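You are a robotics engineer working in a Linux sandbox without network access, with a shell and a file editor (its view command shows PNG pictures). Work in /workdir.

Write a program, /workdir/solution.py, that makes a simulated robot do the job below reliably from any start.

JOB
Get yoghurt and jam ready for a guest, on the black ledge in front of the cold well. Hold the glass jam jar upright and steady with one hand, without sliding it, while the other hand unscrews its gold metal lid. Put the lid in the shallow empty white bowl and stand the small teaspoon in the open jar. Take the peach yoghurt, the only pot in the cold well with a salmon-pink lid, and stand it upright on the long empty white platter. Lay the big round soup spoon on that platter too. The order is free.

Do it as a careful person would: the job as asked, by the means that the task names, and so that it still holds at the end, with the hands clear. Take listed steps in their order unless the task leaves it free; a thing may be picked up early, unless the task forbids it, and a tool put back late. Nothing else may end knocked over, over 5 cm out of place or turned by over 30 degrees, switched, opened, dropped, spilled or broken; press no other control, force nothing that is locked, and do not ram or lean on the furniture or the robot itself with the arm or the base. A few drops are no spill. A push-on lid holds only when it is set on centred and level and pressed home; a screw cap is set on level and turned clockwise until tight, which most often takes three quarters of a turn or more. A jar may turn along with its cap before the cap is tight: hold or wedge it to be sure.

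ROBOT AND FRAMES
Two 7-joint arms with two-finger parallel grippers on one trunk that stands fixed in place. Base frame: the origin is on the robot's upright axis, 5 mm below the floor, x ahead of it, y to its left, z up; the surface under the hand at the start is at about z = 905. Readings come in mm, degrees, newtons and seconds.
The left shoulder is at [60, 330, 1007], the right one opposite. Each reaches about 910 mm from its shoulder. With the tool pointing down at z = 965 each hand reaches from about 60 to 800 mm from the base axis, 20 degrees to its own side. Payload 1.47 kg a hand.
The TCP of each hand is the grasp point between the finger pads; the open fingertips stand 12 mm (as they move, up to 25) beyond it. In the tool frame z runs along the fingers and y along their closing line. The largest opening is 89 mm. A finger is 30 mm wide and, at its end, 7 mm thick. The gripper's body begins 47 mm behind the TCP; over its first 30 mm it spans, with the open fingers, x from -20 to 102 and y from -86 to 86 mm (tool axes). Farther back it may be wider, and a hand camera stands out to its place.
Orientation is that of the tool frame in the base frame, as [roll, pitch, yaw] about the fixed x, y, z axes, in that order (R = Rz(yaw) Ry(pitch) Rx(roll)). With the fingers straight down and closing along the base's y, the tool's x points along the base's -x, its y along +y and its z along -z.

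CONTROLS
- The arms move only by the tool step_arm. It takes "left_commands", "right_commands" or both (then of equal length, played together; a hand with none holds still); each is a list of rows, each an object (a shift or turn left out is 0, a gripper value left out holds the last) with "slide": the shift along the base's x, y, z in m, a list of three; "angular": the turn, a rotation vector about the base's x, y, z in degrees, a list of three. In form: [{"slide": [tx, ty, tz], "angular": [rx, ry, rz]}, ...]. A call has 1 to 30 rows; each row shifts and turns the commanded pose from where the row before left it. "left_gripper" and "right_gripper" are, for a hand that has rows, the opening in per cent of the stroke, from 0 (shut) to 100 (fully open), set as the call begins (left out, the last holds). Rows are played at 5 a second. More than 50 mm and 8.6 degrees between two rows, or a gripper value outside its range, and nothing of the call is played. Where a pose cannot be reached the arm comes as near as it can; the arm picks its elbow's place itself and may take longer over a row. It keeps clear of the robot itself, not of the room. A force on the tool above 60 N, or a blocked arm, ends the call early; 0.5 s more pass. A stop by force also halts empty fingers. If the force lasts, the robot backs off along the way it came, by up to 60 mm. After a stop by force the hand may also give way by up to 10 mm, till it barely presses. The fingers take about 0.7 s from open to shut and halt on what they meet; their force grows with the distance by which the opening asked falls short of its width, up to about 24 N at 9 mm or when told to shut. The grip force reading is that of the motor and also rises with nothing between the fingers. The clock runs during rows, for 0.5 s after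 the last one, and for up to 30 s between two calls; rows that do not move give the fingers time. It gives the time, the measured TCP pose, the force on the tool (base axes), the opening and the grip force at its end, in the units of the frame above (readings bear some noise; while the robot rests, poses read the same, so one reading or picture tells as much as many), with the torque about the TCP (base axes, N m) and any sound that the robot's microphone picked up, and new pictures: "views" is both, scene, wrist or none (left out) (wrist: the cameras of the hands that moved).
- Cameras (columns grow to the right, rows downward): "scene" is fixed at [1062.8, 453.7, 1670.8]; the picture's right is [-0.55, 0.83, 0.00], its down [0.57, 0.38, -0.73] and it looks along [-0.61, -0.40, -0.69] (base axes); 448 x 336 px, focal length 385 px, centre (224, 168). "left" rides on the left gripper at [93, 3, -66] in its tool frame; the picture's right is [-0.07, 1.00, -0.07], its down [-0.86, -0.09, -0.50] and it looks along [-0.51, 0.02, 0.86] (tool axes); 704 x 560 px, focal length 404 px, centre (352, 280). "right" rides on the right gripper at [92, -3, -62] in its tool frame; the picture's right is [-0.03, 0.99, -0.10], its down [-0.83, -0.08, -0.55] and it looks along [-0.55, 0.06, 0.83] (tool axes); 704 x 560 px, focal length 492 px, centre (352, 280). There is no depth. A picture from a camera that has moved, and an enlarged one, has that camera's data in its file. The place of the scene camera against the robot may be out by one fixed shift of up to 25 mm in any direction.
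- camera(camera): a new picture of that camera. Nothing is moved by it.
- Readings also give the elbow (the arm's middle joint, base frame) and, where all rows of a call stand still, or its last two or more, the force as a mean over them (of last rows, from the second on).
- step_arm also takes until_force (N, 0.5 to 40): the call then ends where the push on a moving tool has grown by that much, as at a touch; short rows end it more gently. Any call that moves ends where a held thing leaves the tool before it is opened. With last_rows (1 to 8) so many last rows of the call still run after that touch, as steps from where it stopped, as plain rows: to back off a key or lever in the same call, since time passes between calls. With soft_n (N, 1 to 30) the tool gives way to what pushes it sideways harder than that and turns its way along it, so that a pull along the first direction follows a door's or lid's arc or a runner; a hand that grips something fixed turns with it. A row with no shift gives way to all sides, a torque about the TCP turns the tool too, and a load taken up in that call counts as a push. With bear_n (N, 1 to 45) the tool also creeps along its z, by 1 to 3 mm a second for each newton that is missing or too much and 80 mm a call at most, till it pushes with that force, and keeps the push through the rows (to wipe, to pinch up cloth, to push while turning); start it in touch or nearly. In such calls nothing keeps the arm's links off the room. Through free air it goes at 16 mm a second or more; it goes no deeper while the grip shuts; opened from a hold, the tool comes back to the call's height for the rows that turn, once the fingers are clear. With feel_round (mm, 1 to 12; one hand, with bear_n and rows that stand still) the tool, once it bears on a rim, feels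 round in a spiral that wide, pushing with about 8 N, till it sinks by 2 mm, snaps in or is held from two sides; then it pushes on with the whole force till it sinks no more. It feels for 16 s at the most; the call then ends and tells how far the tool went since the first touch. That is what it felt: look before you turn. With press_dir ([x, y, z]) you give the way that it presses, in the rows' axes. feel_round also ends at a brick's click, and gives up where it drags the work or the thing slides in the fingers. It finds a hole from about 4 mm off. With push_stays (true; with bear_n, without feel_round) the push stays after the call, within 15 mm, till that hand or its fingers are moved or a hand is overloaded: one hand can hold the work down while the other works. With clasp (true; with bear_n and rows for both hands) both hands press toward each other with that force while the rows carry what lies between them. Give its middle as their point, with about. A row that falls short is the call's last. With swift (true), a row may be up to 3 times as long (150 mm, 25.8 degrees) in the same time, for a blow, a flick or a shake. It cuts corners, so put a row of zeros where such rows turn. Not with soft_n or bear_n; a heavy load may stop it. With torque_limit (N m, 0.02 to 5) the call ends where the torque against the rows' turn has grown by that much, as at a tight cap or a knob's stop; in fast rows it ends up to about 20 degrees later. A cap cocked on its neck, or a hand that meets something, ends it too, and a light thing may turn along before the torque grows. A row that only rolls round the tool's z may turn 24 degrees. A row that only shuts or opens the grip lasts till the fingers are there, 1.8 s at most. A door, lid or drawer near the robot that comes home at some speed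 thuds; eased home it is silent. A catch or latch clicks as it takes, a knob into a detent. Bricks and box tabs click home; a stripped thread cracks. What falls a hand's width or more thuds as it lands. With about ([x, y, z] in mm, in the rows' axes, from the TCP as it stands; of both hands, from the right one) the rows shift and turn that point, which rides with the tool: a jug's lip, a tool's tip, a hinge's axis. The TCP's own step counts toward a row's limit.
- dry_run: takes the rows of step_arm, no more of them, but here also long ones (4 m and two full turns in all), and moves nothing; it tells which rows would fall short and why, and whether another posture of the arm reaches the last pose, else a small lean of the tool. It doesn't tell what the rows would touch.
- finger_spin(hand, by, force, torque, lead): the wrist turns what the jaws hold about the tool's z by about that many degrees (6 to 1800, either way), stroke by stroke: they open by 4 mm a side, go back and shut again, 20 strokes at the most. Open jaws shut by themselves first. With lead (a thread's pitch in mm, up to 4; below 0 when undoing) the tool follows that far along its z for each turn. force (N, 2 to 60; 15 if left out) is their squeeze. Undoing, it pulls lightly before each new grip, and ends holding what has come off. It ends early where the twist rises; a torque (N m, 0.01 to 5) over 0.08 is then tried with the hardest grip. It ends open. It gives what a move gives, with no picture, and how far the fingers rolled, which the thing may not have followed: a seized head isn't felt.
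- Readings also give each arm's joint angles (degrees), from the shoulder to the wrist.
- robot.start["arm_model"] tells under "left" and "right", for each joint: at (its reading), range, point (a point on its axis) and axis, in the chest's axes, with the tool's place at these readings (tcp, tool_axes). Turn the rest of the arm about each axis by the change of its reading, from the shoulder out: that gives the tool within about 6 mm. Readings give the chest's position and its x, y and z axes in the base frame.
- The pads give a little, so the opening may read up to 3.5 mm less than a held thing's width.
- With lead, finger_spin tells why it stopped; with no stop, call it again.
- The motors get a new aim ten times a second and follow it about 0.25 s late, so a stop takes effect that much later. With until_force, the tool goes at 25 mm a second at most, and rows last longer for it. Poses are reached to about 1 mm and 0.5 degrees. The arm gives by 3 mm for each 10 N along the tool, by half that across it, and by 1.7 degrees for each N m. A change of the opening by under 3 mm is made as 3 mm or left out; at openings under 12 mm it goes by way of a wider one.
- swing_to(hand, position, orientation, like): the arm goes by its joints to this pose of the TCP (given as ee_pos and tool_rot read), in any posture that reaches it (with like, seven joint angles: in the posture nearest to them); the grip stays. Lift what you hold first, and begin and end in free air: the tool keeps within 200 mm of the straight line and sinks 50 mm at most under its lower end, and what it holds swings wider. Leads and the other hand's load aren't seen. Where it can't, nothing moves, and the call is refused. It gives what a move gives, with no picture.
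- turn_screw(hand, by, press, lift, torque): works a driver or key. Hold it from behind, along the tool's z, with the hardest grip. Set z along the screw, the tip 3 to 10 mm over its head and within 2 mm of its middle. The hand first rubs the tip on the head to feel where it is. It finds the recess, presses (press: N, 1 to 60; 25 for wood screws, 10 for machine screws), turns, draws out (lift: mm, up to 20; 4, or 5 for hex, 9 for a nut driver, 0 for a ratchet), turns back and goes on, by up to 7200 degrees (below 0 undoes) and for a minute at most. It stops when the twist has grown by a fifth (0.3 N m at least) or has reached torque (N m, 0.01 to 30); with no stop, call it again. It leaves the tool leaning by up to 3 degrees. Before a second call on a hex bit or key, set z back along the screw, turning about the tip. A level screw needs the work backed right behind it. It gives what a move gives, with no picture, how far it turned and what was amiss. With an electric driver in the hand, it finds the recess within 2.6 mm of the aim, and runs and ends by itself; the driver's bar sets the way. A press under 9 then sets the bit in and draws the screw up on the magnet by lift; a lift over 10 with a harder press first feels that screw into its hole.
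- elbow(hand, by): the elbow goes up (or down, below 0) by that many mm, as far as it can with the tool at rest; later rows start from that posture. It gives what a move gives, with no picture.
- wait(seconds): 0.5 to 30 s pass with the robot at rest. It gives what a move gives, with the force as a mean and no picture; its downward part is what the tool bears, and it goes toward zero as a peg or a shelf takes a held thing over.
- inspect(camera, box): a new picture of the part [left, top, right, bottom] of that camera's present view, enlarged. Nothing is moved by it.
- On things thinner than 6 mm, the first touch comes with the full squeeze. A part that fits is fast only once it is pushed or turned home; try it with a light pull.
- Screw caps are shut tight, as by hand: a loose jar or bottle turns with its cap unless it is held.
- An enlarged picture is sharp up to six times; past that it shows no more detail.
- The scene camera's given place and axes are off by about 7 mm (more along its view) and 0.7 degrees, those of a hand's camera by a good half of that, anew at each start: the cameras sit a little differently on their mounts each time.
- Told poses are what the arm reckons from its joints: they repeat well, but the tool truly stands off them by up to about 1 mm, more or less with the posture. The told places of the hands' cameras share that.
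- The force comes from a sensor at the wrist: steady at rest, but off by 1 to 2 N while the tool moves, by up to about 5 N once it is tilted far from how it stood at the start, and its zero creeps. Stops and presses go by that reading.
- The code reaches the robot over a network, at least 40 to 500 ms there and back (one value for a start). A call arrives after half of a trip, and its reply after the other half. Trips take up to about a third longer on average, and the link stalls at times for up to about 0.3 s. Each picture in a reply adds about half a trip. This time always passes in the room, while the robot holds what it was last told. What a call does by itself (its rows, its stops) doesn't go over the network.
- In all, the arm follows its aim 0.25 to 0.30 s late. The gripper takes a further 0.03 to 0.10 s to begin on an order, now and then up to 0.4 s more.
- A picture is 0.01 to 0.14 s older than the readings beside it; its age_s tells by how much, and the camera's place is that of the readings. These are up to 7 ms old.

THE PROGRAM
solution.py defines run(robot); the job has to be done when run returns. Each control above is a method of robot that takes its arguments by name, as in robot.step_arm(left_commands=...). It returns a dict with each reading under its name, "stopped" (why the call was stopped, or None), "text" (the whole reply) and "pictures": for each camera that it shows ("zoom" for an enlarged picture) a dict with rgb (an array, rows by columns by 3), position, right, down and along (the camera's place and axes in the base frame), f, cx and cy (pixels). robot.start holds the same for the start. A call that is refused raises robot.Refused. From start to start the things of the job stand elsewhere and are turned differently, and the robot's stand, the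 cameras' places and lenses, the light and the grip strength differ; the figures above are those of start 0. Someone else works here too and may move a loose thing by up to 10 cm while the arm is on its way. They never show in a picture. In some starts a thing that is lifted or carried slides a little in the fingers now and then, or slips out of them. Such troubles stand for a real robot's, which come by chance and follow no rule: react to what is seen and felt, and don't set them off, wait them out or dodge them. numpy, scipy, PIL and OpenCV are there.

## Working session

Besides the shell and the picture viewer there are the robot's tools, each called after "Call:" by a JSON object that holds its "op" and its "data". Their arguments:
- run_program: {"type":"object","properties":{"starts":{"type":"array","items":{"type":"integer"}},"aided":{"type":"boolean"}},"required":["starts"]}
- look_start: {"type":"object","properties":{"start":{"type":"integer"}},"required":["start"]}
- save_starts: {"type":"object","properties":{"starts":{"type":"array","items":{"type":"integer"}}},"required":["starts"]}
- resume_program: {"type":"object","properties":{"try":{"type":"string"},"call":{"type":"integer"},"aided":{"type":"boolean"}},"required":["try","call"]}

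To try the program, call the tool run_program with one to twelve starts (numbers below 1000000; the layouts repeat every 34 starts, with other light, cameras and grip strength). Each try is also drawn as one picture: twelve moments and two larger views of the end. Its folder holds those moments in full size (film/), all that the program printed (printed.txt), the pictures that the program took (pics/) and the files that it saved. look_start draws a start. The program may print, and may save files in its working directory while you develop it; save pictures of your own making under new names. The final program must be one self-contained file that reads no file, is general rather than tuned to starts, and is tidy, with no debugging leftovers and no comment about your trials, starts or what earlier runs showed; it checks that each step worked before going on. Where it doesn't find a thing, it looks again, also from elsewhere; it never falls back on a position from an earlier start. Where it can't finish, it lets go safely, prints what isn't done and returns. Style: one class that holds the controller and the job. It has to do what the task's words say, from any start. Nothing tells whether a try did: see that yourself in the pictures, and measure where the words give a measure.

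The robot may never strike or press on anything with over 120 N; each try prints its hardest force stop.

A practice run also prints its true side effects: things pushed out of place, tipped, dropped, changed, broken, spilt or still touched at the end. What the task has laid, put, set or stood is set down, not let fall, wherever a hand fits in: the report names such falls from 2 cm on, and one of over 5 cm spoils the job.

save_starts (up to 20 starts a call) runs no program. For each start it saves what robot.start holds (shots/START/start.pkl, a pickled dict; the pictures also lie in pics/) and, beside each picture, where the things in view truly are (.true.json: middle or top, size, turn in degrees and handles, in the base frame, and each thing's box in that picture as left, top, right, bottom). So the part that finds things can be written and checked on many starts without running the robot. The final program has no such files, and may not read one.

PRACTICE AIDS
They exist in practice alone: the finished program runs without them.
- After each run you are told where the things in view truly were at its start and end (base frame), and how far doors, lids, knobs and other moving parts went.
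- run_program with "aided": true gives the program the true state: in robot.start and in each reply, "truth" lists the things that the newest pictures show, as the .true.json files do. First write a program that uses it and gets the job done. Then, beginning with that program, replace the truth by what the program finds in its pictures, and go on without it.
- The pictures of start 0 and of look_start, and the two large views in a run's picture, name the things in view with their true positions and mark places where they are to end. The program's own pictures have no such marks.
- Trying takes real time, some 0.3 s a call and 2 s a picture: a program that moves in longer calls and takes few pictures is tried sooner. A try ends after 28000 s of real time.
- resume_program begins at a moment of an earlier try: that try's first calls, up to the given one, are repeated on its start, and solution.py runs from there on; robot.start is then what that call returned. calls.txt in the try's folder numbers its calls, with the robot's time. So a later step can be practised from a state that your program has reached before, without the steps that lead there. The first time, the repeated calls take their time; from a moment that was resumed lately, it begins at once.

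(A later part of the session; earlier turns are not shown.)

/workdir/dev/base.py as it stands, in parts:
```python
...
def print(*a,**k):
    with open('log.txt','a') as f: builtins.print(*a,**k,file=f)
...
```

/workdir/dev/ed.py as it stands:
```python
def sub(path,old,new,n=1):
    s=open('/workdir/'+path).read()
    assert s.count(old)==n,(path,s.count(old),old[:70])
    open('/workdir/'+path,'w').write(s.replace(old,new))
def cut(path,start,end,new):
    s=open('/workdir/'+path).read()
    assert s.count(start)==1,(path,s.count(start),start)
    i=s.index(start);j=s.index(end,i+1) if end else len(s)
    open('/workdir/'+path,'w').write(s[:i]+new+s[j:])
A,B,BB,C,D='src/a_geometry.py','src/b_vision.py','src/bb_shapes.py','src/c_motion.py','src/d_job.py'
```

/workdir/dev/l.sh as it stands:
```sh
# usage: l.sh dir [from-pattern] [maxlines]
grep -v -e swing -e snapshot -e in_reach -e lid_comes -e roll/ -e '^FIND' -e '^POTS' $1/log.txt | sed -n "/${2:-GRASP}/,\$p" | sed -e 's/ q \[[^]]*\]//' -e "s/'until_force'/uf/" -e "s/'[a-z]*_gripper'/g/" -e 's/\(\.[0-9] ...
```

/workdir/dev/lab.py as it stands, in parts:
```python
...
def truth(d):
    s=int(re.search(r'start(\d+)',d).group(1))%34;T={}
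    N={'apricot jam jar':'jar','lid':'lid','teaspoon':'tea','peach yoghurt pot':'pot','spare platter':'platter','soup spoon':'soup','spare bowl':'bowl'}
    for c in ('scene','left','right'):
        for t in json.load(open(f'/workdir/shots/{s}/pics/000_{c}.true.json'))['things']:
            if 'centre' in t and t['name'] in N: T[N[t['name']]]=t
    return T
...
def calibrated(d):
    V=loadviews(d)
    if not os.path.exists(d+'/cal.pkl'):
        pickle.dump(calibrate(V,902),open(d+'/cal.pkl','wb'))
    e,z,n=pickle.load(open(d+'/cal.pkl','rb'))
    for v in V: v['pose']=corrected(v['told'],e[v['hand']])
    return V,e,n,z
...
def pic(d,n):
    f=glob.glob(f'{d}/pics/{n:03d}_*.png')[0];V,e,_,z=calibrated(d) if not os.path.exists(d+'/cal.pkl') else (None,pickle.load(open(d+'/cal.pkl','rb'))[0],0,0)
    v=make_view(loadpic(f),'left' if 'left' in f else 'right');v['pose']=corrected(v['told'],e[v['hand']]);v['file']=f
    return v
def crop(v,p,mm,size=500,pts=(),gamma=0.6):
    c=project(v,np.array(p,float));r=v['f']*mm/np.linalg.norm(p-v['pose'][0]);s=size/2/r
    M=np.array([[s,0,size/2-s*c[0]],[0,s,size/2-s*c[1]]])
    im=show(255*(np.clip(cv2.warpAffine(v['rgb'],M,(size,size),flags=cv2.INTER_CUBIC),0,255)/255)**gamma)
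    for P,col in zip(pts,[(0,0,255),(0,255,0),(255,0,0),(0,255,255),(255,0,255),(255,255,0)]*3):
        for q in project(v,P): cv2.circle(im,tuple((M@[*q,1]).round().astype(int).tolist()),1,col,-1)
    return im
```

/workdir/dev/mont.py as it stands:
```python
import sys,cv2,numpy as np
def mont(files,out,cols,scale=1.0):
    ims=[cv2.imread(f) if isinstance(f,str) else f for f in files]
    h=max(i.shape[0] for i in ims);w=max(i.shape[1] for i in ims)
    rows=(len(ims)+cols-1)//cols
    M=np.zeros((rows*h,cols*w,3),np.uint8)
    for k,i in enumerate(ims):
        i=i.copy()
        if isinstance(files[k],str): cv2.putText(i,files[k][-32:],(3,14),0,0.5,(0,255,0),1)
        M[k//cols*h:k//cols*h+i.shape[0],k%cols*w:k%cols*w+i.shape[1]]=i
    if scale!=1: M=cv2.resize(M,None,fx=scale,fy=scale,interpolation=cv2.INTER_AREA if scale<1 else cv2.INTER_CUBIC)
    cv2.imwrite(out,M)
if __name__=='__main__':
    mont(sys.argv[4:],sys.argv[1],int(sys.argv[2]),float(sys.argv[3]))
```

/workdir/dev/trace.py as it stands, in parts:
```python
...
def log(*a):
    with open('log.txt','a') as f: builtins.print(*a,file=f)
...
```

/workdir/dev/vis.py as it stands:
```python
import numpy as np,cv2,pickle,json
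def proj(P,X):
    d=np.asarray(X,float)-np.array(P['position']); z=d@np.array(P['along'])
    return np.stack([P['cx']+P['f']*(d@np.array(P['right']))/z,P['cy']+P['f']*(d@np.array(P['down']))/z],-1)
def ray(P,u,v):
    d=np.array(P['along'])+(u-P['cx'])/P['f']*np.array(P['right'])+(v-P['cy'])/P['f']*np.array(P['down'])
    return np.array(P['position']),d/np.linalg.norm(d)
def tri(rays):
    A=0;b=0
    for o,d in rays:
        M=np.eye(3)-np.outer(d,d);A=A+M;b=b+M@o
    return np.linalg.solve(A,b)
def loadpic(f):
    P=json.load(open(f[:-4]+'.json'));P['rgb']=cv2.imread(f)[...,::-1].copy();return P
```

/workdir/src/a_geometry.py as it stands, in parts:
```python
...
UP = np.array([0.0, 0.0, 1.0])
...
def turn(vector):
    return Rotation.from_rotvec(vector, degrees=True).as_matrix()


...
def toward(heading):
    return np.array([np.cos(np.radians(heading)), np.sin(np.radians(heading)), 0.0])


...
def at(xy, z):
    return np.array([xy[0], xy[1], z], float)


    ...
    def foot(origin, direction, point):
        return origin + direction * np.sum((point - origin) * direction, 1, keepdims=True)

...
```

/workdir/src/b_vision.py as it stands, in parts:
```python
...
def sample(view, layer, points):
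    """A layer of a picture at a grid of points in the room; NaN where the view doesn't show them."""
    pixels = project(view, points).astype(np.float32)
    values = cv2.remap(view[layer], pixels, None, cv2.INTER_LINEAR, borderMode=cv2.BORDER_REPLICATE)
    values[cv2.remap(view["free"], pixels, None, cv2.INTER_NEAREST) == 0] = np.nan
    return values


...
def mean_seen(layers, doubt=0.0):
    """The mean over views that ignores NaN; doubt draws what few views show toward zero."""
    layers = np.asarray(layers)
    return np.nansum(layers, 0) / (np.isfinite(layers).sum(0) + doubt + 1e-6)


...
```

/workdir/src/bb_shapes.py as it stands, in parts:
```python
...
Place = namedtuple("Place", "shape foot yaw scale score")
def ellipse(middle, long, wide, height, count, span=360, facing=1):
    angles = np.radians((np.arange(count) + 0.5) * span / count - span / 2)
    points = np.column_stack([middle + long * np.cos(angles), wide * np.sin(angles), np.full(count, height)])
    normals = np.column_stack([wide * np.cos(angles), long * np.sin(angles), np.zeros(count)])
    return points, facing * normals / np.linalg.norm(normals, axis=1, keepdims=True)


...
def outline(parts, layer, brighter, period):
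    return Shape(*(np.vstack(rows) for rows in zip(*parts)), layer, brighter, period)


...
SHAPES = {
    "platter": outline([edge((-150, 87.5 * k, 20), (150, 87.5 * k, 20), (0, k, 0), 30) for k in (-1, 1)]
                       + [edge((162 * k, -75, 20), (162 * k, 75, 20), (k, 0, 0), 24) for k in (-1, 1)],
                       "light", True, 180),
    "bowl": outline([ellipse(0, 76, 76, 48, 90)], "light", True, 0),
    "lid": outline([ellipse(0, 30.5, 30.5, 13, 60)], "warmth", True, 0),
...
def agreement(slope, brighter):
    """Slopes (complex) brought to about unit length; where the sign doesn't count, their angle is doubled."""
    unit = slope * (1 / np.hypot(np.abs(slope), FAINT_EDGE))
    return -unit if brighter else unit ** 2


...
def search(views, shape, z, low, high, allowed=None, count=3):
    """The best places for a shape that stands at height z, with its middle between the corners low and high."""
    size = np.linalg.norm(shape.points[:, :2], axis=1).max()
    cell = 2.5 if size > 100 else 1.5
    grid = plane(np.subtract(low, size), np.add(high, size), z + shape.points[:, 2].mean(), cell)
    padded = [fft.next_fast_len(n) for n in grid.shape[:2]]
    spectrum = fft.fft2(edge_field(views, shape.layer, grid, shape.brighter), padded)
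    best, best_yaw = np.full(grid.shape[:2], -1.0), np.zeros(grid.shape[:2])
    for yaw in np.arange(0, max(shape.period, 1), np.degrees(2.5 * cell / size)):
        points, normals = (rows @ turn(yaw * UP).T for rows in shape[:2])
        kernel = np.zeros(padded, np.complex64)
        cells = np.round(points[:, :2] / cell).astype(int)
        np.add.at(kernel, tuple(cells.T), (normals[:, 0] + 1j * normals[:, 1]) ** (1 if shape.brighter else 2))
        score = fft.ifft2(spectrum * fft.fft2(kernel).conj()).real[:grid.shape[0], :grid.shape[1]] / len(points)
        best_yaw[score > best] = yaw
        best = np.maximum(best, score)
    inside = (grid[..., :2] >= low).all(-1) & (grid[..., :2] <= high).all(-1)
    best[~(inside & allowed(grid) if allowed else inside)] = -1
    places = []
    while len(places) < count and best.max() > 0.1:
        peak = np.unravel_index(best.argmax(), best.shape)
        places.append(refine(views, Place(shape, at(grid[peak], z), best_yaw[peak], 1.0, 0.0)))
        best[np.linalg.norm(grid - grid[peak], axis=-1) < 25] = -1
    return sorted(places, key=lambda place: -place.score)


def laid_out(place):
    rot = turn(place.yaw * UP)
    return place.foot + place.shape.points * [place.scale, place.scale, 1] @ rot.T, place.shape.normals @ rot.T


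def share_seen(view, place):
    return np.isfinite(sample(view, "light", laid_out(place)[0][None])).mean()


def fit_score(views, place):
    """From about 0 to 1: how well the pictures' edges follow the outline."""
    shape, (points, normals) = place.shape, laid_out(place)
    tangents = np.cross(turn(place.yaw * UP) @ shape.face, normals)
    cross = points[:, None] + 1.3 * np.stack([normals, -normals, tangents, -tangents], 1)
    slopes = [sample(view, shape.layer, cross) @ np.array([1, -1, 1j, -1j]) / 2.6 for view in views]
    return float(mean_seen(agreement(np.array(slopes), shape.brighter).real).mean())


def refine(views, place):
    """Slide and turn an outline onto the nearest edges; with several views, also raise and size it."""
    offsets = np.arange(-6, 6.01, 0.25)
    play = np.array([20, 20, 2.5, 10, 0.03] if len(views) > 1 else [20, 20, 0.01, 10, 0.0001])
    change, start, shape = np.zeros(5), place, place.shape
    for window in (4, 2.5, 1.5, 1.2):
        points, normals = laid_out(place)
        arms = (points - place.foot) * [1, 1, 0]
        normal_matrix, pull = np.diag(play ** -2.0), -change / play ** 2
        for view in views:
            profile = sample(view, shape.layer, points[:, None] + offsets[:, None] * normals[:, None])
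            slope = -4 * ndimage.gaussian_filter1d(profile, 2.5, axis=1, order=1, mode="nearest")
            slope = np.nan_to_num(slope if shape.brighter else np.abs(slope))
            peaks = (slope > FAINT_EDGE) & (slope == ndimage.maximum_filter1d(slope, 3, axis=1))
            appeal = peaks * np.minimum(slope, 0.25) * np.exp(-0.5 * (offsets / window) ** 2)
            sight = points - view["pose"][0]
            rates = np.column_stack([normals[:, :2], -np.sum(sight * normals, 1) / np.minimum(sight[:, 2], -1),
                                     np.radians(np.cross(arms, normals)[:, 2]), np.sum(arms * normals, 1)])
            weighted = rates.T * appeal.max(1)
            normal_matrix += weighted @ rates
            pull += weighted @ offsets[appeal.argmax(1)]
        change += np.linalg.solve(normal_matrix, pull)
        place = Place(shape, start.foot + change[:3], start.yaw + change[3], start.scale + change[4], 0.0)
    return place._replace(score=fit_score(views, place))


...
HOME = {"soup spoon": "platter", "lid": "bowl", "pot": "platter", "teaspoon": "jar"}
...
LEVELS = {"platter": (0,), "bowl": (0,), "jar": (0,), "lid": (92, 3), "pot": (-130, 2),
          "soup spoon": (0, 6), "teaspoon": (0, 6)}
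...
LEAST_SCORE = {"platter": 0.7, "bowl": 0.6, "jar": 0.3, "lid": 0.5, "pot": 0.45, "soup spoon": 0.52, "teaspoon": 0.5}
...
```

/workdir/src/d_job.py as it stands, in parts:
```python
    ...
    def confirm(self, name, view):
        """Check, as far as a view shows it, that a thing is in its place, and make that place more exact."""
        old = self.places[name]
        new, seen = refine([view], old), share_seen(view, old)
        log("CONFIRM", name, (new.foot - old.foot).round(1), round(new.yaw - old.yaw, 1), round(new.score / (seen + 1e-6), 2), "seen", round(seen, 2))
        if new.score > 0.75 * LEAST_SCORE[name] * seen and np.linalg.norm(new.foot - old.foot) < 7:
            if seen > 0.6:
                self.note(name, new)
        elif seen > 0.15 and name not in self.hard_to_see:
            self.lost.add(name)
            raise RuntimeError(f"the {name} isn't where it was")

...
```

```bash
cd /workdir && d=$(ls -d runs/*_start4 | tail -1); W=130 sh dev/l.sh $d DEPTH | grep -v -e "g: 100" -e camera -e " wait"; python3 dev/mont.py /tmp/m.png 3 0.66 $(ls $d/pics/*.png | tail -3)
```

```text
DEPTH 6
4 <module>/run/grip r 1 {g: 0.0} t 249.9 [731.1,-310.4,827.7] [180,0,40] F [0.2,0.4,1.7] w 69.5 25.2   
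6 <module>/run/move r 2 {uf: 4} t 252.2 [731.0,-310.7,818.8] [180,0,40] F [0.8,0.2,-0.4] w 88.7 0.0   
DEPTH 14
7 <module>/run/grip r 1 {g: 0.0} t 253.8 [731.1,-310.7,819.2] [-180,0,40] F [0.8,0.1,-0.5] w 69.2 24.8   
9 <module>/run/move r 2 {uf: 4} t 255.9 [731.4,-310.7,812.9] [-180,0,40] F [0.7,0.2,-0.7] w 88.7 0.1   
DEPTH 20
10 <module>/run/grip r 1 {g: 0.0} t 257.7 [731.5,-310.5,813.7] [-180,0,40] F [0.7,0.2,1.7] w 69.2 25.0   
13 <module>/run/move r 1 {uf: 4} t 260.0 [731.1,-310.4,808.1] [180,0,40] F [0.6,0.1,-0.3] w 88.7 0.1   
DEPTH 24
14 <module>/run/grip r 1 {g: 0.0} t 261.8 [731.2,-310.4,808.4] [180,0,40] F [0.7,0.0,-0.5] w 70.5 22.2   
      TRUE pot [734,-309,801] -19.0 0 [768.0,834.0] 
      TRUE pot [734,-309,799] -19.0 0 [766.0,832.0] 
16 <module>/run/move r 1 {uf: 4} t 263.8 [731.0,-310.3,805.0] [-180,0,40] F [0.9,-0.1,-0.4] w 88.3 0.0   
DEPTH 28
17 <module>/run/grip r 1 {g: 0.0} t 265.4 [730.6,-310.7,804.2] [-180,0,40] F [0.6,0.2,-0.4] w 66.9 21.8   
20 <module>/run/move r 1 {uf: 4} t 267.5 [731.3,-310.4,800.9] [-180,0,40] F [0.6,0.2,-0.5] w 88.7 0.0   
DEPTH 32
21 <module>/run/grip r 1 {g: 0.0} t 269.3 [731.3,-310.4,801.4] [-180,0,40] F [0.4,0.1,-0.4] w 64.0 22.8   
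23 <module>/run/move r 1 {uf: 4} t 271.2 [731.3,-310.3,797.1] [-180,0,40] F [0.9,-0.1,-0.6] w 88.7 0.1   
DEPTH 36
24 <module>/run/grip r 1 {g: 0.0} t 273.3 [731.7,-310.5,799.9] [180,0,40] F [1.5,0.2,3.9] w 62.9 22.5   
27 <module>/run/move r 2  t 276.2 [731.4,-310.7,805.3] [-180,0,40] F [0.6,0.0,-0.6] w 88.7 0.1   
28 <module>/run/grip r 1 {g: 0.0} t 278.1 [731.1,-310.7,804.8] [-180,0,40] F [0.8,0.1,-0.7] w 67.3 22.0   
29 run/shift/move r 3  t 279.4 [731.1,-310.5,819.8] [-180,0,40] F [0.6,-0.3,-1.9] w 67.3 21.4   
      TRUE pot [733,-310,815] -19.0 0 [782.0,848.0] 
30 <module>/run/grip r 1 {g: 76.74} t 280.8 [731.5,-310.4,820.2] [-180,0,40] F [0.3,-0.8,0.8] w 70.5 7.2   
      TRUE pot [733,-310,799] -19.0 0 [766.0,832.0] 
31 _run_code/<module>/run r 0 {'seconds': 1} t 282.4 [731.5,-310.4,820.2] [-180,0,40] F [1.1,-0.4,2.0] w 70.5 7.1   
32 <module>/run/grip r 1 {g: 80.11} t 283.3 [731.5,-310.4,820.2] [-180,0,40] F [1.0,-0.5,1.9] w 70.5 7.3   
33 _run_code/<module>/run r 0 {'seconds': 1} t 284.9 [731.5,-310.4,820.2] [-180,0,40] F [1.0,-0.1,1.9] w 70.5 7.3   
34 <module>/run/grip r 1 {g: 83.48} t 285.8 [731.1,-310.4,819.5] [-180,0,40] F [0.7,0.0,-0.5] w 74.5 0.1   
35 _run_code/<module>/run r 0 {'seconds': 1} t 287.4 [731.3,-310.4,819.8] [-180,0,40] F [0.9,0.0,-0.8] w 74.5 0.1   
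37 run/shift/move r 15  t 292.1 [730.9,-310.8,939.2] [-180,0,40] F [0.7,0.1,-0.7] w 88.7 0.1   
```

View /tmp/m.png

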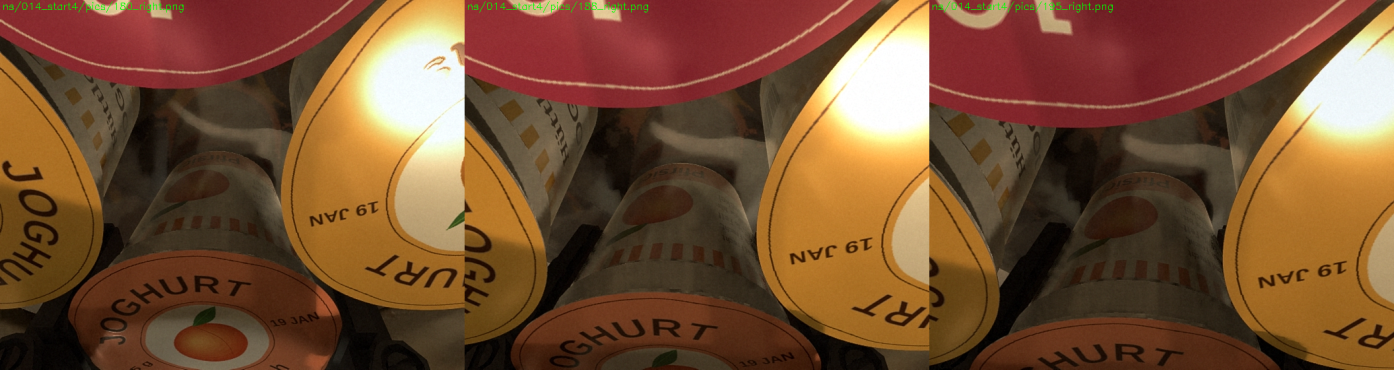

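```bash
cd /workdir && for s in 3 5 6 7 8; do d=runs/012_start$s; echo $d; grep -B1 "^CONFIRM" $d/log.txt | grep -A1 "set_down/snapshot" | grep -v -e jar -e platter -e bowl | grep CONF | tr -s ' ' | cut -c9- | tr '\n' ';'; echo; grep "^FIND" $d/log.txt | tail -n +7 | grep -E "^FIND [a-z ]* [0-3] " | head -8 | cut -c1-120; done; ls runs/012_start3/pics | grep png | sed -n '42,66p' | tr '\n' ' '
```

```text
runs/012_start3
soup spoon [-1.1 0.2 -0. ] -0.6 0.45 seen 0.77;lid [ 0.3 3.7 -0. ] 0.0 0.55 seen 1.0;pot [ 0.4 0.6 -0. ] -0.0 0.94 seen 1.0;pot [-0. -0.5 -0. ] -0.0 0.84 seen 1.0;teaspoon [ 0.2 -2.3 -0. ] 4.2 0.47 seen 1.0;
FIND jar 3 [([535.0, 39.0, 898.0], 0, 0.38), ([364.0, 74.0, 897.0], 0, 0.12), ([518.0, 205.0, 899.0], 0, 0.08)]
FIND teaspoon 3 [([519.0, 218.0, 898.0], 166, 0.28), ([547.0, 217.0, 899.0], 351, 0.2), ([577.0, 213.0, 898.0], 359, 0.2
FIND bowl 3 [([387.0, -364.0, 897.0], 0, 0.98), ([478.0, -545.0, 896.0], 0, 0.14), ([278.0, -454.0, 899.0], 0, 0.13)]
FIND lid 3 [([553.0, -231.0, 990.0], 0, 0.39), ([529.0, -256.0, 990.0], 0, 0.16), ([359.0, -397.0, 988.0], 0, 0.15), ([3
FIND platter 3 [([555.0, 374.0, 898.0], 84, 0.97), ([552.0, 343.0, 898.0], 84, 0.58), ([558.0, 403.0, 898.0], 84, 0.48)]
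FIND soup spoon 3 [([544.0, 410.0, 901.0], 264, 0.38), ([497.0, 460.0, 899.0], 84, 0.32), ([647.0, 303.0, 899.0], 264, 0
FIND pot 3 [([720.0, 121.0, 769.0], 0, 0.23), ([723.0, 174.0, 769.0], 0, 0.18), ([679.0, 101.0, 766.0], 0, 0.14), ([546.
FIND soup spoon 3 [([545.0, 411.0, 899.0], 264, 0.46), ([638.0, 244.0, 902.0], 260, 0.28), ([647.0, 303.0, 899.0], 265, 
runs/012_start5
soup spoon [ 0.5 -0.5 -0. ] -0.5 0.62 seen 1.0;lid [ 3.1 -0.8 -0. ] -0.0 0.8 seen 1.0;pot [-0.1 -0.1 0. ] -0.0 0.77 seen 1.0;teaspoon [ 0.5 0.8 -0. ] -2.6 0.59 seen 1.0;
FIND jar 3 [([353.0, -209.0, 896.0], 0, 0.42), ([441.0, -48.0, 895.0], 0, 0.25), ([523.0, -38.0, 897.0], 0, 0.16)]
FIND teaspoon 3 [([420.0, -93.0, 901.0], 165, 0.31), ([504.0, -107.0, 900.0], 356, 0.31), ([464.0, -98.0, 899.0], 1, 0.3
FIND bowl 3 [([367.0, -577.0, 895.0], 0, 0.99), ([202.0, -728.0, 897.0], 0, 0.22), ([296.0, -700.0, 895.0], 0, 0.17)]
FIND lid 3 [([518.0, -429.0, 988.0], 0, 0.22), ([198.0, -693.0, 989.0], 0, 0.18), ([461.0, -693.0, 990.0], 0, 0.17), ([3
FIND platter 3 [([459.0, 61.0, 896.0], 83, 0.95), ([455.0, 27.0, 896.0], 83, 0.55), ([464.0, 97.0, 896.0], 83, 0.54)]
FIND soup spoon 3 [([450.0, 96.0, 899.0], 263, 0.38), ([569.0, 167.0, 899.0], 87, 0.29), ([269.0, -65.0, 895.0], 270, 0.
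FIND pot 3 [([606.0, -120.0, 765.0], 0, 0.33), ([622.0, -71.0, 766.0], 0, 0.23), ([624.0, -18.0, 764.0], 0, 0.18), ([626
FIND soup spoon 3 [([450.0, 95.0, 899.0], 263, 0.41), ([568.0, 168.0, 901.0], 87, 0.29), ([554.0, 33.0, 898.0], 261, 0.2
runs/012_start6
soup spoon [ 1.1 -0.1 -0. ] 0.0 0.72 seen 1.0;lid [ 1.9 1.1 -0. ] -0.0 0.78 seen 1.0;pot [ 0.8 -0.8 -0. ] -0.0 0.93 seen 1.0;teaspoon [ 0.4 0.1 -0. ] -0.1 0.83 seen 1.0;teaspoon [ 0.7 -0.5 -0. ] 0.1 0.85 seen 0.93;teaspoon [ 0.1 0.7 -0. ] 4.1 0.32 seen 1.0;
FIND teaspoon 3 [([450.0, -35.0, 899.0], 359, 0.89), ([544.0, -33.0, 899.0], 184, 0.38), ([403.0, -36.0, 899.0], 182, 0.
FIND teaspoon 3 [([500.0, -11.0, 899.0], 313, 0.88), ([564.0, -79.0, 899.0], 133, 0.37), ([468.0, 22.0, 900.0], 136, 0.3
FIND teaspoon 3 [([337.0, -176.0, 897.0], 85, 0.32), ([334.0, -88.0, 896.0], 280, 0.31), ([339.0, -303.0, 899.0], 277, 0
FIND jar 3 [([388.0, -122.0, 899.0], 0, 0.5), ([505.0, -281.0, 897.0], 0, 0.27), ([450.0, -283.0, 898.0], 0, 0.23)]
FIND teaspoon 3 [([334.0, -248.0, 898.0], 101, 0.28), ([334.0, -286.0, 897.0], 100, 0.26), ([318.0, 50.0, 896.0], 97, 0.
FIND bowl 3 [([511.0, -334.0, 899.0], 0, 0.99), ([548.0, -501.0, 899.0], 0, 0.17), ([632.0, -470.0, 898.0], 0, 0.14)]
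FIND lid 3 [([396.0, -157.0, 990.0], 0, 0.2), ([636.0, -234.0, 990.0], 0, 0.15), ([621.0, -154.0, 991.0], 0, 0.14), ([51
FIND platter 3 [([492.0, 245.0, 901.0], 92, 0.97), ([493.0, 211.0, 900.0], 92, 0.56), ([491.0, 273.0, 900.0], 92, 0.5)]
runs/012_start7
soup spoon [ 0.5 -1.5 0. ] -0.6 0.74 seen 0.73;lid [ 0.1 2.9 -0. ] 0.0 0.62 seen 1.0;pot [ 0.8 -0.1 0. ] 0.0 0.93 seen 1.0;pot [ 0.7 -0.5 -0. ] 0.0 0.84 seen 1.0;teaspoon [ 2.1 1. -0. ] -4.6 0.15 seen 1.0;
FIND jar 3 [([522.0, 188.0, 900.0], 0, 0.39), ([526.0, 260.0, 901.0], 0, 0.22), ([507.0, 310.0, 905.0], 0, 0.16)]
FIND teaspoon 3 [([429.0, 353.0, 902.0], 277, 0.35), ([489.0, 262.0, 903.0], 171, 0.26), ([536.0, 261.0, 901.0], 7, 0.22
FIND bowl 3 [([536.0, 22.0, 899.0], 0, 0.85), ([447.0, 178.0, 903.0], 0, 0.2), ([430.0, 150.0, 901.0], 0, 0.2)]
FIND lid 3 [([636.0, 189.0, 995.0], 0, 0.21), ([572.0, 116.0, 993.0], 0, 0.21), ([617.0, 175.0, 991.0], 0, 0.18), ([537.
FIND platter 3 [([512.0, 421.0, 901.0], 89, 0.97), ([512.0, 391.0, 901.0], 89, 0.56), ([513.0, 498.0, 901.0], 89, 0.45)]
FIND soup spoon 3 [([500.0, 457.0, 901.0], 269, 0.5), ([608.0, 304.0, 905.0], 268, 0.22), ([607.0, 337.0, 905.0], 268, 0
FIND pot 3 [([679.0, 168.0, 771.0], 0, 0.19), ([691.0, 378.0, 771.0], 0, 0.17), ([691.0, 217.0, 770.0], 0, 0.16), ([665.
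FIND soup spoon 3 [([501.0, 452.0, 900.0], 270, 0.47), ([607.0, 300.0, 904.0], 265, 0.3), ([608.0, 334.0, 902.0], 270, 0
runs/012_start8
soup spoon [ 0.5 -0.6 -0. ] 0.1 0.5 seen 0.7;lid [ 3.9 -0.9 -0. ] -0.0 0.75 seen 1.0;pot [-0.2 0.6 -0. ] -0.0 0.92 seen 1.0;
FIND platter 2 [([476.0, 14.0, 899.0], 85, 0.97), ([479.0, 46.0, 899.0], 85, 0.55), ([502.0, 12.0, 900.0], 85, 0.55)]
260_right.png 263_right.png 267_right.png 271_left.png 274_left.png 277_left.png 282_left.png 285_left.png 288_left.png 291_left.png 294_left.png 298_left.png 301_left.png 306_right.png 309_right.png 313_right.png 318_right.png 321_right.png 325_left.png 328_left.png 332_left.png 335_left.png 339_left.png 342_left.png 345_left.png 
```

```bash
cd /workdir && cat > /tmp/t.py <<'EOF'
exec(open('/workdir/dev/lab.py').read())
d='runs/012_start3';calibrated(d)
ims=[]
p=Place(SHAPES['soup spoon'],np.array([544,413,902.]),264,1,0)
for n in (271,274,277):
    v=pic(d,n);ims.append(crop(v,p.foot+[0,0,8],105,470,[laid_out(p)[0]]));print(fit_score([v],p))
mont(ims,'/tmp/m.png',3)
EOF
python3 /tmp/t.py; for s in 3 5 6 7; do grep "^FIND teaspoon 3" runs/012_start$s/log.txt | sed 's/.*(\[/[/' | tr '\n' ' '; grep "^NOTE teaspoon" runs/012_start$s/log.txt | tail -1; done
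```

```text
0.35922874363396234
0.42675826486826085
0.4811832440050873
[535.0, 39.0, 898.0], 2, 0.54)] [535.0, 39.0, 897.0], 3, 0.56)] NOTE teaspoon [535.3  38.5 897.1] 2.5 0.995 0.56
[355.0, -206.0, 896.0], 151, 0.5)] [355.0, -206.0, 896.0], 152, 0.45)] NOTE teaspoon [ 354.6 -206.2  896.1] 151.4 0.985 0.5
[390.0, -123.0, 901.0], 167, 0.13)] [391.0, -123.0, 900.0], 89, 0.23)] [389.0, -122.0, 899.0], 350, 0.58)] [388.0, -122.0, 899.0], 349, 0.54)] [388.0, -122.0, 898.0], 349, 0.54)] NOTE teaspoon [ 388.2 -122.1  898.5] 349.0 0.997 0.54
[524.0, 190.0, 901.0], 311, 0.46)] NOTE teaspoon [509.9 431.5 897.3] 274.9 0.995 0.57
```

View /tmp/m.png

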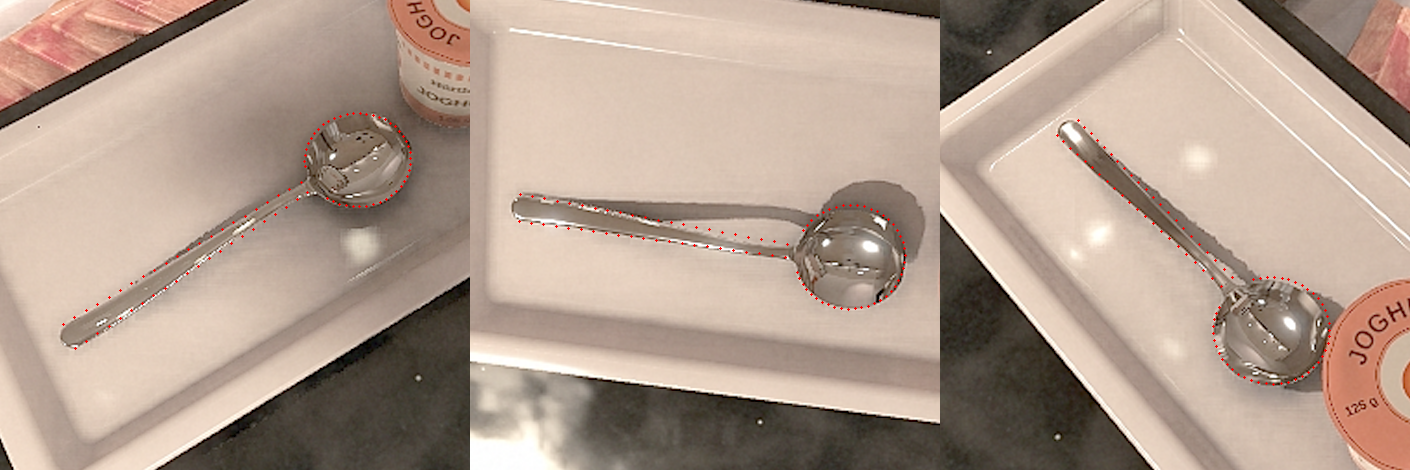

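```bash
cd /workdir && cat > dev/fitspoon.py <<'EOF'
exec(open('/workdir/dev/lab.py').read())
from scipy.optimize import minimize
runs=['runs/012_start%d'%s for s in (3,4,5,6,7,8)]+['runs/009_start0','runs/009_start11']
data={'soup':[],'tea':[]}
for d in runs:
    V,e,n,z=calibrated(d);T=truth(d)
    for k,nm in (('soup','soup spoon'),('tea','teaspoon')):
        p=refine(V,Place(SHAPES[nm],at(T[k]['centre'],z),T[k]['yaw'],1,0))
        W=[v for v in V if share_seen(v,p)>0.7]
        data[k].append([W,p._replace(foot=at(p.foot,z),scale=1.0)])
def shape(L,x):
    w,h,(scoop,width,h0,h1)=x[:5],x[5:10],x[10:]
    xs=np.linspace(4-L/2,L/2-scoop-4,5);parts=[]
    for k in(-1,1):
        s=np.linspace(xs[0],xs[-1],22)
        parts.append((np.c_[s,k*np.interp(s,xs,w),np.interp(s,xs,h)],np.tile([0,k,0],(22,1))))
    P,N=ellipse((L-scoop)/2,scoop/2,width/2,0,44,320);P[:,2]=np.interp(P[:,0],[L/2-scoop,L/2],[h0,h1])
    return outline(parts+[(P,N)],'light',False,360)
for k,L,x in (('soup',177,[6,5,4,3,2.7,2.5,6,9,12,15,48,47,14,14]),('tea',140,[5,4.3,3.5,2.7,2.3,2.5,5,7,10,12,46,29,11,11])):
    x=np.array(x,float);D=data[k]
    tot=lambda x:np.mean([fit_score(W,p._replace(shape=shape(L,x))) for W,p in D])
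    print(k,'old',np.round([100*p.score for W,p in D]),[len(W) for W,p in D])
    for it in range(4):
        for i in range(len(x)):
            c=[x+np.eye(len(x))[i]*d*(0.3 if i<5 else 0.8) for d in(-2,-1,0,1,2)];x=max(c,key=tot)
        for it in D:
            W,p=it;s=shape(L,x)
            r=minimize(lambda u:-fit_score(W,p._replace(shape=s,foot=p.foot+[u[0],u[1],0],yaw=p.yaw+u[2])),np.zeros(3),method='Nelder-Mead',options=dict(initial_simplex=np.vstack([np.zeros(3),0.5*np.eye(3)]),maxfev=40))
            it[1]=p._replace(shape=s,foot=p.foot+[*r.x[:2],0],yaw=p.yaw+r.x[2],score=-r.fun)
    print(x,np.round([100*p.score for W,p in D]))
EOF
python3 dev/fitspoon.py
```

```text
soup old [74. 75. 85. 87. 84. 84. 73. 73.] [4, 4, 4, 4, 4, 4, 4, 4]
[ 6.6  5.3  4.6  3.6  3.3  0.9  4.4  9.8 16.  16.6 48.8 47.  14.  15.6] [77. 83. 88. 87. 85. 88. 85. 80.]
tea old [79. 77. 72. 84. 83. 83. 78. 83.] [7, 2, 2, 6, 5, 2, 4, 3]
[ 5.   4.6  4.4  3.3  2.9  1.7  3.4  6.2 10.8 13.6 46.  29.  10.2  9.4] [83. 79. 82. 88. 86. 66. 87. 89.]
```

```bash
cd /workdir && cat >> dev/lab.py <<'EOF'
def finds(d,name,nv=3):
    """views used by each FIND of that name"""
    out=[];files=[f for f in sorted(glob.glob(d+'/pics/*.png'),key=lambda f:int(os.path.basename(f).split('_')[0])) if '/000_' not in f];k=0
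    for l in open(d+'/log.txt'):
        if re.match(r'\d+ \S*snapshot',l) and "camera" in l: k+=1
        if l.startswith(f'FIND {name} {nv} '): out.append([int(os.path.basename(f).split('_')[0]) for f in files[k-nv:k]])
    return out
EOF
cat > /tmp/t.py <<'EOF'
exec(open('/workdir/dev/lab.py').read())
for s in (3,4,5,6,7):
    d=f'runs/012_start{s}';V0,e,n,z=calibrated(d);T=truth(d);c=np.array(T['platter']['centre'][:2])
    V=[pic(d,n) for n in finds(d,'soup spoon')[0]];o=[]
    for g in (0.01,0.5,0.8):
        for v in V+V0: v['light']=((v['rgb'].mean(-1)+12)/42)**g/g
        o.append([[round(100*p.score) for p in search(V,SHAPES[nm],z+5,c-170,c+170)[:2]] for nm in('soup spoon','teaspoon')]+
          [[round(100*p.score) for p in search(V0,SHAPES['soup spoon'],z,(280,-600),(600,600))[:3]]])
    print(s,*o)
EOF
python3 /tmp/t.py
```

```text
3 [[43, 30], [36, 34], [74, 41, 38]] [[49, 37], [42, 40], [74, 47, 44]] [[47, 39], [45, 44], [72, 51, 47]]
4 [[43, 28], [33, 33], [76, 39, 36]] [[49, 32], [39, 39], [75, 38, 38]] [[51, 36], [45, 43], [73, 38, 35]]
5 [[31, 29], [29, 26], [85, 46, 45]] [[42, 31], [37, 27], [83, 47, 45]] [[43, 34], [39, 39], [82, 51, 46]]
6 [[48, 38], [35, 31], [87, 48, 44]] [[53, 42], [45, 40], [85, 46, 44]] [[56, 44], [47, 44], [82, 48, 44]]
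7 [[48, 30], [36, 36], [84, 44, 35]] [[55, 37], [39, 38], [83, 45, 44]] [[57, 39], [41, 40], [82, 48, 48]]
```

```bash
cd /workdir && python3 - <<'EOF'
import sys; sys.path.insert(0,'/workdir/dev')
from ed import *
cut(BB,'''        kernel = np.zeros(padded, np.complex64)''','''        best_yaw[score > best]''','''        kernels = np.zeros((2, *padded), np.complex64)
        np.add.at(kernels, (2 * np.arange(len(points)) // len(points), *np.round(points[:, :2] / cell).astype(int).T),
                  (normals[:, 0] + 1j * normals[:, 1]) ** (1 if shape.brighter else 2) * 2 / len(points))
        score = fft.ifft2(spectrum * fft.fft2(kernels).conj()).real.min(0)[:grid.shape[0], :grid.shape[1]]
''')
cut(BB,'def fit_score','def refine','''def fit_along(views, place):
    """For each point of an outline, from -1 to 1: how well the pictures' edges follow it there."""
    shape, (points, normals) = place.shape, laid_out(place)
    tangents = np.cross(turn(place.yaw * UP) @ shape.face, normals)
    cross = points[:, None] + 1.3 * np.stack([normals, -normals, tangents, -tangents], 1)
    slopes = [sample(view, shape.layer, cross) @ np.array([1, -1, 1j, -1j]) / 2.6 for view in views]
    return mean_seen(agreement(np.array(slopes), shape.brighter).real)


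def fit_score(views, place):
    """From about 0 to 1: the fit of the half of the outline that fits worse."""
    return float(min(half.mean() for half in np.array_split(fit_along(views, place), 2)))


''')
sub(D,'''round(new.score / (seen + 1e-6), 2), "seen"''','''round(fit_along([view], new).mean() / (seen + 1e-6), 2), "seen"''')
sub(D,'''        if new.score > 0.75 * LEAST_SCORE[name] * seen and''','''        if fit_along([view], new).mean() > 0.75 * LEAST_SCORE[name] * seen and''')
EOF
cat > /tmp/t.py <<'EOF'
exec(open('/workdir/dev/lab.py').read())
for s in (3,4,5,6,7):
    d=f'runs/012_start{s}';V0,e,n,z=calibrated(d);T=truth(d);c=np.array(T['platter']['centre'][:2])
    V=[pic(d,n) for n in finds(d,'soup spoon')[0]];o=[]
    for g in (0.01,0.5):
        for v in V+V0: v['light']=((v['rgb'].mean(-1)+12)/42)**g/g
        o.append([[round(100*p.score) for p in search(V,SHAPES[nm],z+5,c-170,c+170)[:2]] for nm in('soup spoon','teaspoon')]+
          [[round(100*p.score) for p in search(V0,SHAPES[nm],z,(280,-600),(600,600))[:3]] for nm in('soup spoon','teaspoon')])
    print(s,*o)
EOF
python3 /tmp/t.py
```

```text
3 [[35, 23], [31, 23], [74, 26, 22], [78, 37, 26]] [[40, 25], [35, 32], [72, 26, 26], [76, 34, 30]]
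4 [[43, 24], [30, 30], [72, 33, 33], [64, 39, 32]] [[48, 28], [35, 32], [71, 36, 31], [61, 29, 25]]
5 [[34, 29], [32, 27], [80, 23, 21], [70, 40, 33]] [[37, 27], [37, 35], [80, 28, 20], [69, 40, 34]]
6 [[45, 29], [38, 36], [86, 29, 22], [81, 43, 38]] [[52, 30], [38, 37], [85, 32, 26], [80, 42, 37]]
7 [[44, 27], [38, 36], [77, 27, 23], [82, 41, 36]] [[47, 32], [44, 36], [74, 29, 27], [80, 40, 33]]
```

```bash
cd /workdir && cat > /tmp/t.py <<'EOF'
exec(open('/workdir/dev/lab.py').read())
def alt(views,place,h,offs,faint,mode):
    shape,(points,normals)=place.shape,laid_out(place);tang=np.cross(UP,normals)
    S=[]
    for o in offs:
        cross=(points+o*normals)[:,None]+h*np.stack([normals,-normals,tang,-tang],1)
        S.append([sample(v,'light',cross)@np.array([1,-1,1j,-1j])/2/h for v in views])
    S=np.array(S)
    if mode=='tensor': a=(S**2).sum(0).real/((np.abs(S)**2).sum(0)+faint**2)
    else: a=((S**2).real/(np.abs(S)**2+faint**2)).max(0)
    return round(100*min(x.mean() for x in np.array_split(mean_seen(a),2)))
C=[]
for s in (3,4,5,6,7):
    d=f'runs/012_start{s}';V0,e,n,z=calibrated(d);T=truth(d);c=np.array(T['platter']['centre'][:2])
    V=[pic(d,n) for n in finds(d,'soup spoon')[0]];VJ=[pic(d,n) for n in finds(d,'jar')[0]]
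    for tag,W,zz,lo,hi,nms in (('P',V,z+5,c-170,c+170,('soup spoon','teaspoon')),('L',V0,z,(280,-600),(600,600),('soup spoon','teaspoon')),('J',VJ,z,np.array(T['jar']['centre'][:2])-170,np.array(T['jar']['centre'][:2])+170,('jar',))):
        real=[]
        for nm in nms:
            R=search(W,SHAPES[nm],zz,lo,hi,count=6)
            for i,p in enumerate(R):
                if i==0 and (tag,nm)!=('P','teaspoon'): real.append(p);C.append((tag+nm[:3]+'+',W,p))
                elif all((cdist(laid_out(p)[0][:,:2],laid_out(r)[0][:,:2]).min(1)<6).mean()<0.25 for r in real): C.append((nm[:3]+'-',W,p))
for a in ((1.3,[0],.05,'tensor'),(0.7,[0],.05,'tensor'),(0.7,[-1,0,1],.05,'tensor'),(1,[-1,0,1],.05,'tensor'),(1,[-1,0,1],.08,'tensor'),(0.7,[-1.5,-.5,.5,1.5],.07,'tensor'),(1,[-1,0,1],.05,'max')):
    D={}
    for t,W,p in C: D.setdefault(t,[]).append(alt(W,p,*a))
    print(a,{t:(sorted(x)[:3] if '+' in t else sorted(x)[-3:]) for t,x in sorted(D.items())})
EOF
python3 /tmp/t.py
```

```text
(1.3, [0], 0.05, 'tensor') {'Jjar+': [25, 26, 31], 'Lsou+': [72, 74, 77], 'Ltea+': [64, 70, 78], 'Psou+': [34, 35, 43], 'jar-': [19, 20, 23], 'sou-': [31, 33, 33], 'tea-': [38, 38, 38]}
(0.7, [0], 0.05, 'tensor') {'Jjar+': [28, 33, 36], 'Lsou+': [65, 67, 77], 'Ltea+': [64, 68, 71], 'Psou+': [38, 40, 42], 'jar-': [18, 21, 22], 'sou-': [28, 28, 29], 'tea-': [36, 36, 38]}
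(0.7, [-1, 0, 1], 0.05, 'tensor') {'Jjar+': [40, 42, 47], 'Lsou+': [72, 75, 76], 'Ltea+': [69, 73, 78], 'Psou+': [50, 52, 53], 'jar-': [29, 30, 31], 'sou-': [36, 37, 40], 'tea-': [42, 42, 46]}
(1, [-1, 0, 1], 0.05, 'tensor') {'Jjar+': [36, 38, 45], 'Lsou+': [76, 76, 78], 'Ltea+': [70, 72, 80], 'Psou+': [46, 47, 49], 'jar-': [28, 29, 29], 'sou-': [36, 38, 42], 'tea-': [41, 42, 44]}
(1, [-1, 0, 1], 0.08, 'tensor') {'Jjar+': [36, 38, 44], 'Lsou+': [75, 75, 76], 'Ltea+': [69, 71, 79], 'Psou+': [42, 44, 46], 'jar-': [26, 27, 27], 'sou-': [35, 35, 40], 'tea-': [40, 41, 42]}
(0.7, [-1.5, -0.5, 0.5, 1.5], 0.07, 'tensor') {'Jjar+': [40, 44, 48], 'Lsou+': [71, 72, 74], 'Ltea+': [65, 71, 75], 'Psou+': [47, 48, 50], 'jar-': [30, 30, 32], 'sou-': [37, 37, 43], 'tea-': [42, 43, 47]}
(1, [-1, 0, 1], 0.05, 'max') {'Jjar+': [67, 70, 72], 'Lsou+': [89, 91, 91], 'Ltea+': [84, 86, 90], 'Psou+': [65, 66, 67], 'jar-': [44, 45, 47], 'sou-': [52, 53, 54], 'tea-': [54, 56, 60]}
```

```bash
cd /workdir && python3 - <<'EOF'
import sys; sys.path.insert(0,'/workdir/dev')
from ed import *
cut(BB,'''    cross = points[:, None] + 1.3''','def fit_score','''    cross = points[:, None] + np.stack([normals, -normals, tangents, -tangents], 1)
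    slopes = [[sample(view, shape.layer, cross + off * normals[:, None]) @ np.array([1, -1, 1j, -1j]) / 2
               for view in views] for off in (-1, 0, 1)]
    return mean_seen(agreement(np.array(slopes), shape.brighter).real.max(0))


''')
sub(BB,"how well the pictures' edges follow it there.","how well the pictures' edges follow it there, to within 1 mm.")
EOF
cat > dev/scores.py <<'EOF'
exec(open('/workdir/dev/lab.py').read())
from multiprocessing import Pool
K={'soup spoon':'soup','teaspoon':'tea'}
def one(d):
    V0,e,n,z=calibrated(d);T=truth(d);out=[]
    h,front,rear,end=map(float,re.search(r'COUNTER (.*)',open(d+'/log.txt').read()).group(1).split())
    c=lambda k:np.array(T[k]['centre'][:2]);soup=[]
    for nm in SHAPES:
        sets=[('L',V0,None)] if nm!='jar' else []
        f=finds(d,nm)
        if f and HOME.get(nm,nm) in T: sets.append(('H',[pic(d,n) for n in f[-1]],c(HOME.get(nm,nm))))
        for tag,W,near in sets:
            R=[]
            for lv in LEVELS[nm]:
                if lv<0 and tag=='H': continue
                co=(((550,-600),(1100,600)) if lv<0 else ((200,-720),(720,720))) if near is None else (near-180,near+180)
                al=lambda p:(p@toward(h)>rear-15) if lv<0 else (p@toward(h)<rear+15)&(p@toward(h)>front-15)
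                R+=search(W,SHAPES[nm],z+lv,*co,al,12 if lv<0 else 4)
            R.sort(key=lambda p:-p.score)
            n=8 if (nm,tag)==('pot','L') else 0 if (nm,tag)==('teaspoon','H') else 1
            if nm=='soup spoon': soup.append(R[0])
            out+=[(nm+tag+'+',round(100*p.score)) for p in R[:n]]
            out+=[(nm+'-',round(100*p.score)) for p in R[n:] if nm!='teaspoon' or all((cdist(laid_out(p)[0][:,:2],laid_out(r)[0][:,:2]).min(1)<6).mean()<0.25 for r in soup+R[:n])]
    return out
D={}
with Pool(2) as p:
    for o in p.map(one,sys.argv[1:]):
        for k,s in o: D.setdefault(k,[]).append(s)
print({t:(sorted(x)[:4] if '+' in t else sorted(x)[-3:]) for t,x in sorted(D.items())})
EOF
python3 dev/scores.py runs/012_start[3567]
```

```text
{'bowl-': [44, 47, 48], 'bowlH+': [89, 98, 100, 100], 'bowlL+': [32, 54, 75, 100], 'jar-': [45, 45, 50], 'jarH+': [69, 73, 75, 78], 'lid-': [50, 63, 72], 'lidH+': [95, 95, 97, 97], 'lidL+': [85, 91, 95, 95], 'platter-': [52, 52, 53], 'platterH+': [94, 95, 97, 98], 'platterL+': [98, 98, 99, 99], 'pot-': [48, 48, 52], 'potH+': [89, 95, 95, 98], 'potL+': [41, 47, 47, 50], 'soup spoon-': [91, 92, 93], 'soup spoonH+': [68, 70, 76, 78], 'soup spoonL+': [91, 91, 92, 93], 'teaspoon-': [56, 62, 63], 'teaspoonL+': [84, 90, 91, 91]}
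```

```bash
cd /workdir && cat > /tmp/t.py <<'EOF'
exec(open('/workdir/dev/lab.py').read())
ims=[]
for s in (3,5,6,7):
    d=f'runs/012_start{s}';V,e,n,z=calibrated(d);T=truth(d)
    p=refine(V,Place(SHAPES['bowl'],at(T['bowl']['centre'],z),0,1,0))
    print(s,T['bowl']['centre'],round(p.score,2),[round(share_seen(v,p),1).item() for v in V],[(q.foot.round().tolist(),round(q.score,2)) for q in search(V,SHAPES['bowl'],z,(200,-720),(720,720))])
    print('  ',[l[:100] for l in open(d+'/log.txt') if l.startswith(('FIND bowl 1','COUNTER'))])
    W=[pic(d,n) for n in finds(d,'lid')[-1]];c=np.array(T['bowl']['centre'][:2])
    print('  ',[(q.foot.round().tolist(),round(q.score,2)) for lv in (92,3) for q in search(W,SHAPES['lid'],z+lv,c-180,c+180) if q.score>.4],[(q.foot.round().tolist(),round(q.score,2)) for lv in (92,3) for q in search(V,SHAPES['lid'],z+lv,(200,-720),(720,720)) if q.score>.4])
EOF
python3 /tmp/t.py
```

```text
3 [387.0, -362.0, 923.0] 0.31 [0.0, 0.4, 0.0, 0.4, 0.0, 0.0, 0.0, 0.0, 0.4, 0.0, 0.0] [([678.0, 142.0, 897.0], 0.48), ([701.0, 49.0, 898.0], 0.39), ([387.0, -363.0, 896.0], 0.29)]
   ['COUNTER -6.25 338 626 -336\n', 'FIND bowl 11 [([387.0, -363.0, 896.0], 0, 0.97), ([458.0, -710.0, 898.0], 0, 0.32), ([469.0, -640.0,']
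   [([553.0, -232.0, 990.0], 0.47), ([389.0, -363.0, 901.0], 0.95)] [([535.0, 39.0, 990.0], 0.95), ([677.0, -81.0, 990.0], 0.74), ([660.0, 184.0, 990.0], 0.72), ([694.0, 360.0, 903.0], 0.53), ([718.0, 279.0, 901.0], 0.49)]
5 [366.0, -578.0, 921.0] 1.0 [0.0, 1.0, 0.0, 1.0, 0.0, 0.0, 0.0, 0.0, 0.0, 0.0, 0.0] [([365.0, -577.0, 897.0], 1.0), ([486.0, 556.0, 897.0], 0.41), ([570.0, -248.0, 897.0], 0.35)]
   ['COUNTER -7.0 274 564 -416\n', 'FIND bowl 11 [([366.0, -578.0, 895.0], 0, 0.97), ([486.0, 555.0, 897.0], 0, 0.23), ([488.0, 720.0, 8']
   [([368.0, -577.0, 902.0], 0.97), ([498.0, -641.0, 899.0], 0.4)] [([357.0, -206.0, 988.0], 0.85), ([695.0, 8.0, 989.0], 0.56), ([491.0, -342.0, 988.0], 0.4), ([587.0, -385.0, 899.0], 0.51), ([649.0, -392.0, 902.0], 0.5), ([705.0, -401.0, 901.0], 0.49)]
6 [512.0, -333.0, 924.0] 0.54 [0.2, 0.8, 0.2, 0.8, 0.0, 0.0, 0.0, 0.0, 0.6, 0.3, 0.2] [([511.0, -334.0, 899.0], 0.54), ([446.0, 694.0, 900.0], 0.44), ([671.0, -23.0, 899.0], 0.34)]
   ['COUNTER 2.25 328 614 -340\n', 'FIND bowl 11 [([511.0, -333.0, 898.0], 0, 0.99), ([473.0, -676.0, 900.0], 0, 0.32), ([446.0, 694.0, ']
   [([513.0, -332.0, 902.0], 0.97)] [([388.0, -121.0, 991.0], 0.91), ([655.0, 235.0, 990.0], 0.64), ([598.0, 290.0, 991.0], 0.47), ([674.0, -195.0, 903.0], 0.5), ([282.0, -227.0, 901.0], 0.4)]
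7 [536.0, 22.0, 926.0] 0.74 [0.0, 0.9, 0.0, 0.9, 0.8, 0.3, 0.3, 0.0, 0.8, 0.0, 0.0] [([537.0, 22.0, 899.0], 0.75), ([696.0, -290.0, 901.0], 0.45), ([665.0, 151.0, 901.0], 0.45)]
   ['COUNTER -0.75 332 620 -358\n', 'FIND bowl 11 [([537.0, 22.0, 899.0], 0, 0.75), ([514.0, -689.0, 901.0], 0, 0.24), ([516.0, -503.0, 9']
   [([636.0, 189.0, 995.0], 0.43), ([662.0, -143.0, 991.0], 0.42), ([536.0, 22.0, 906.0], 0.95), ([699.0, -137.0, 905.0], 0.58), ([643.0, 116.0, 902.0], 0.45)] [([524.0, 191.0, 993.0], 0.95), ([652.0, 222.0, 993.0], 0.83), ([655.0, 134.0, 992.0], 0.58), ([692.0, 179.0, 903.0], 0.69), ([688.0, -148.0, 903.0], 0.6), ([705.0, 201.0, 904.0], 0.57)]
```

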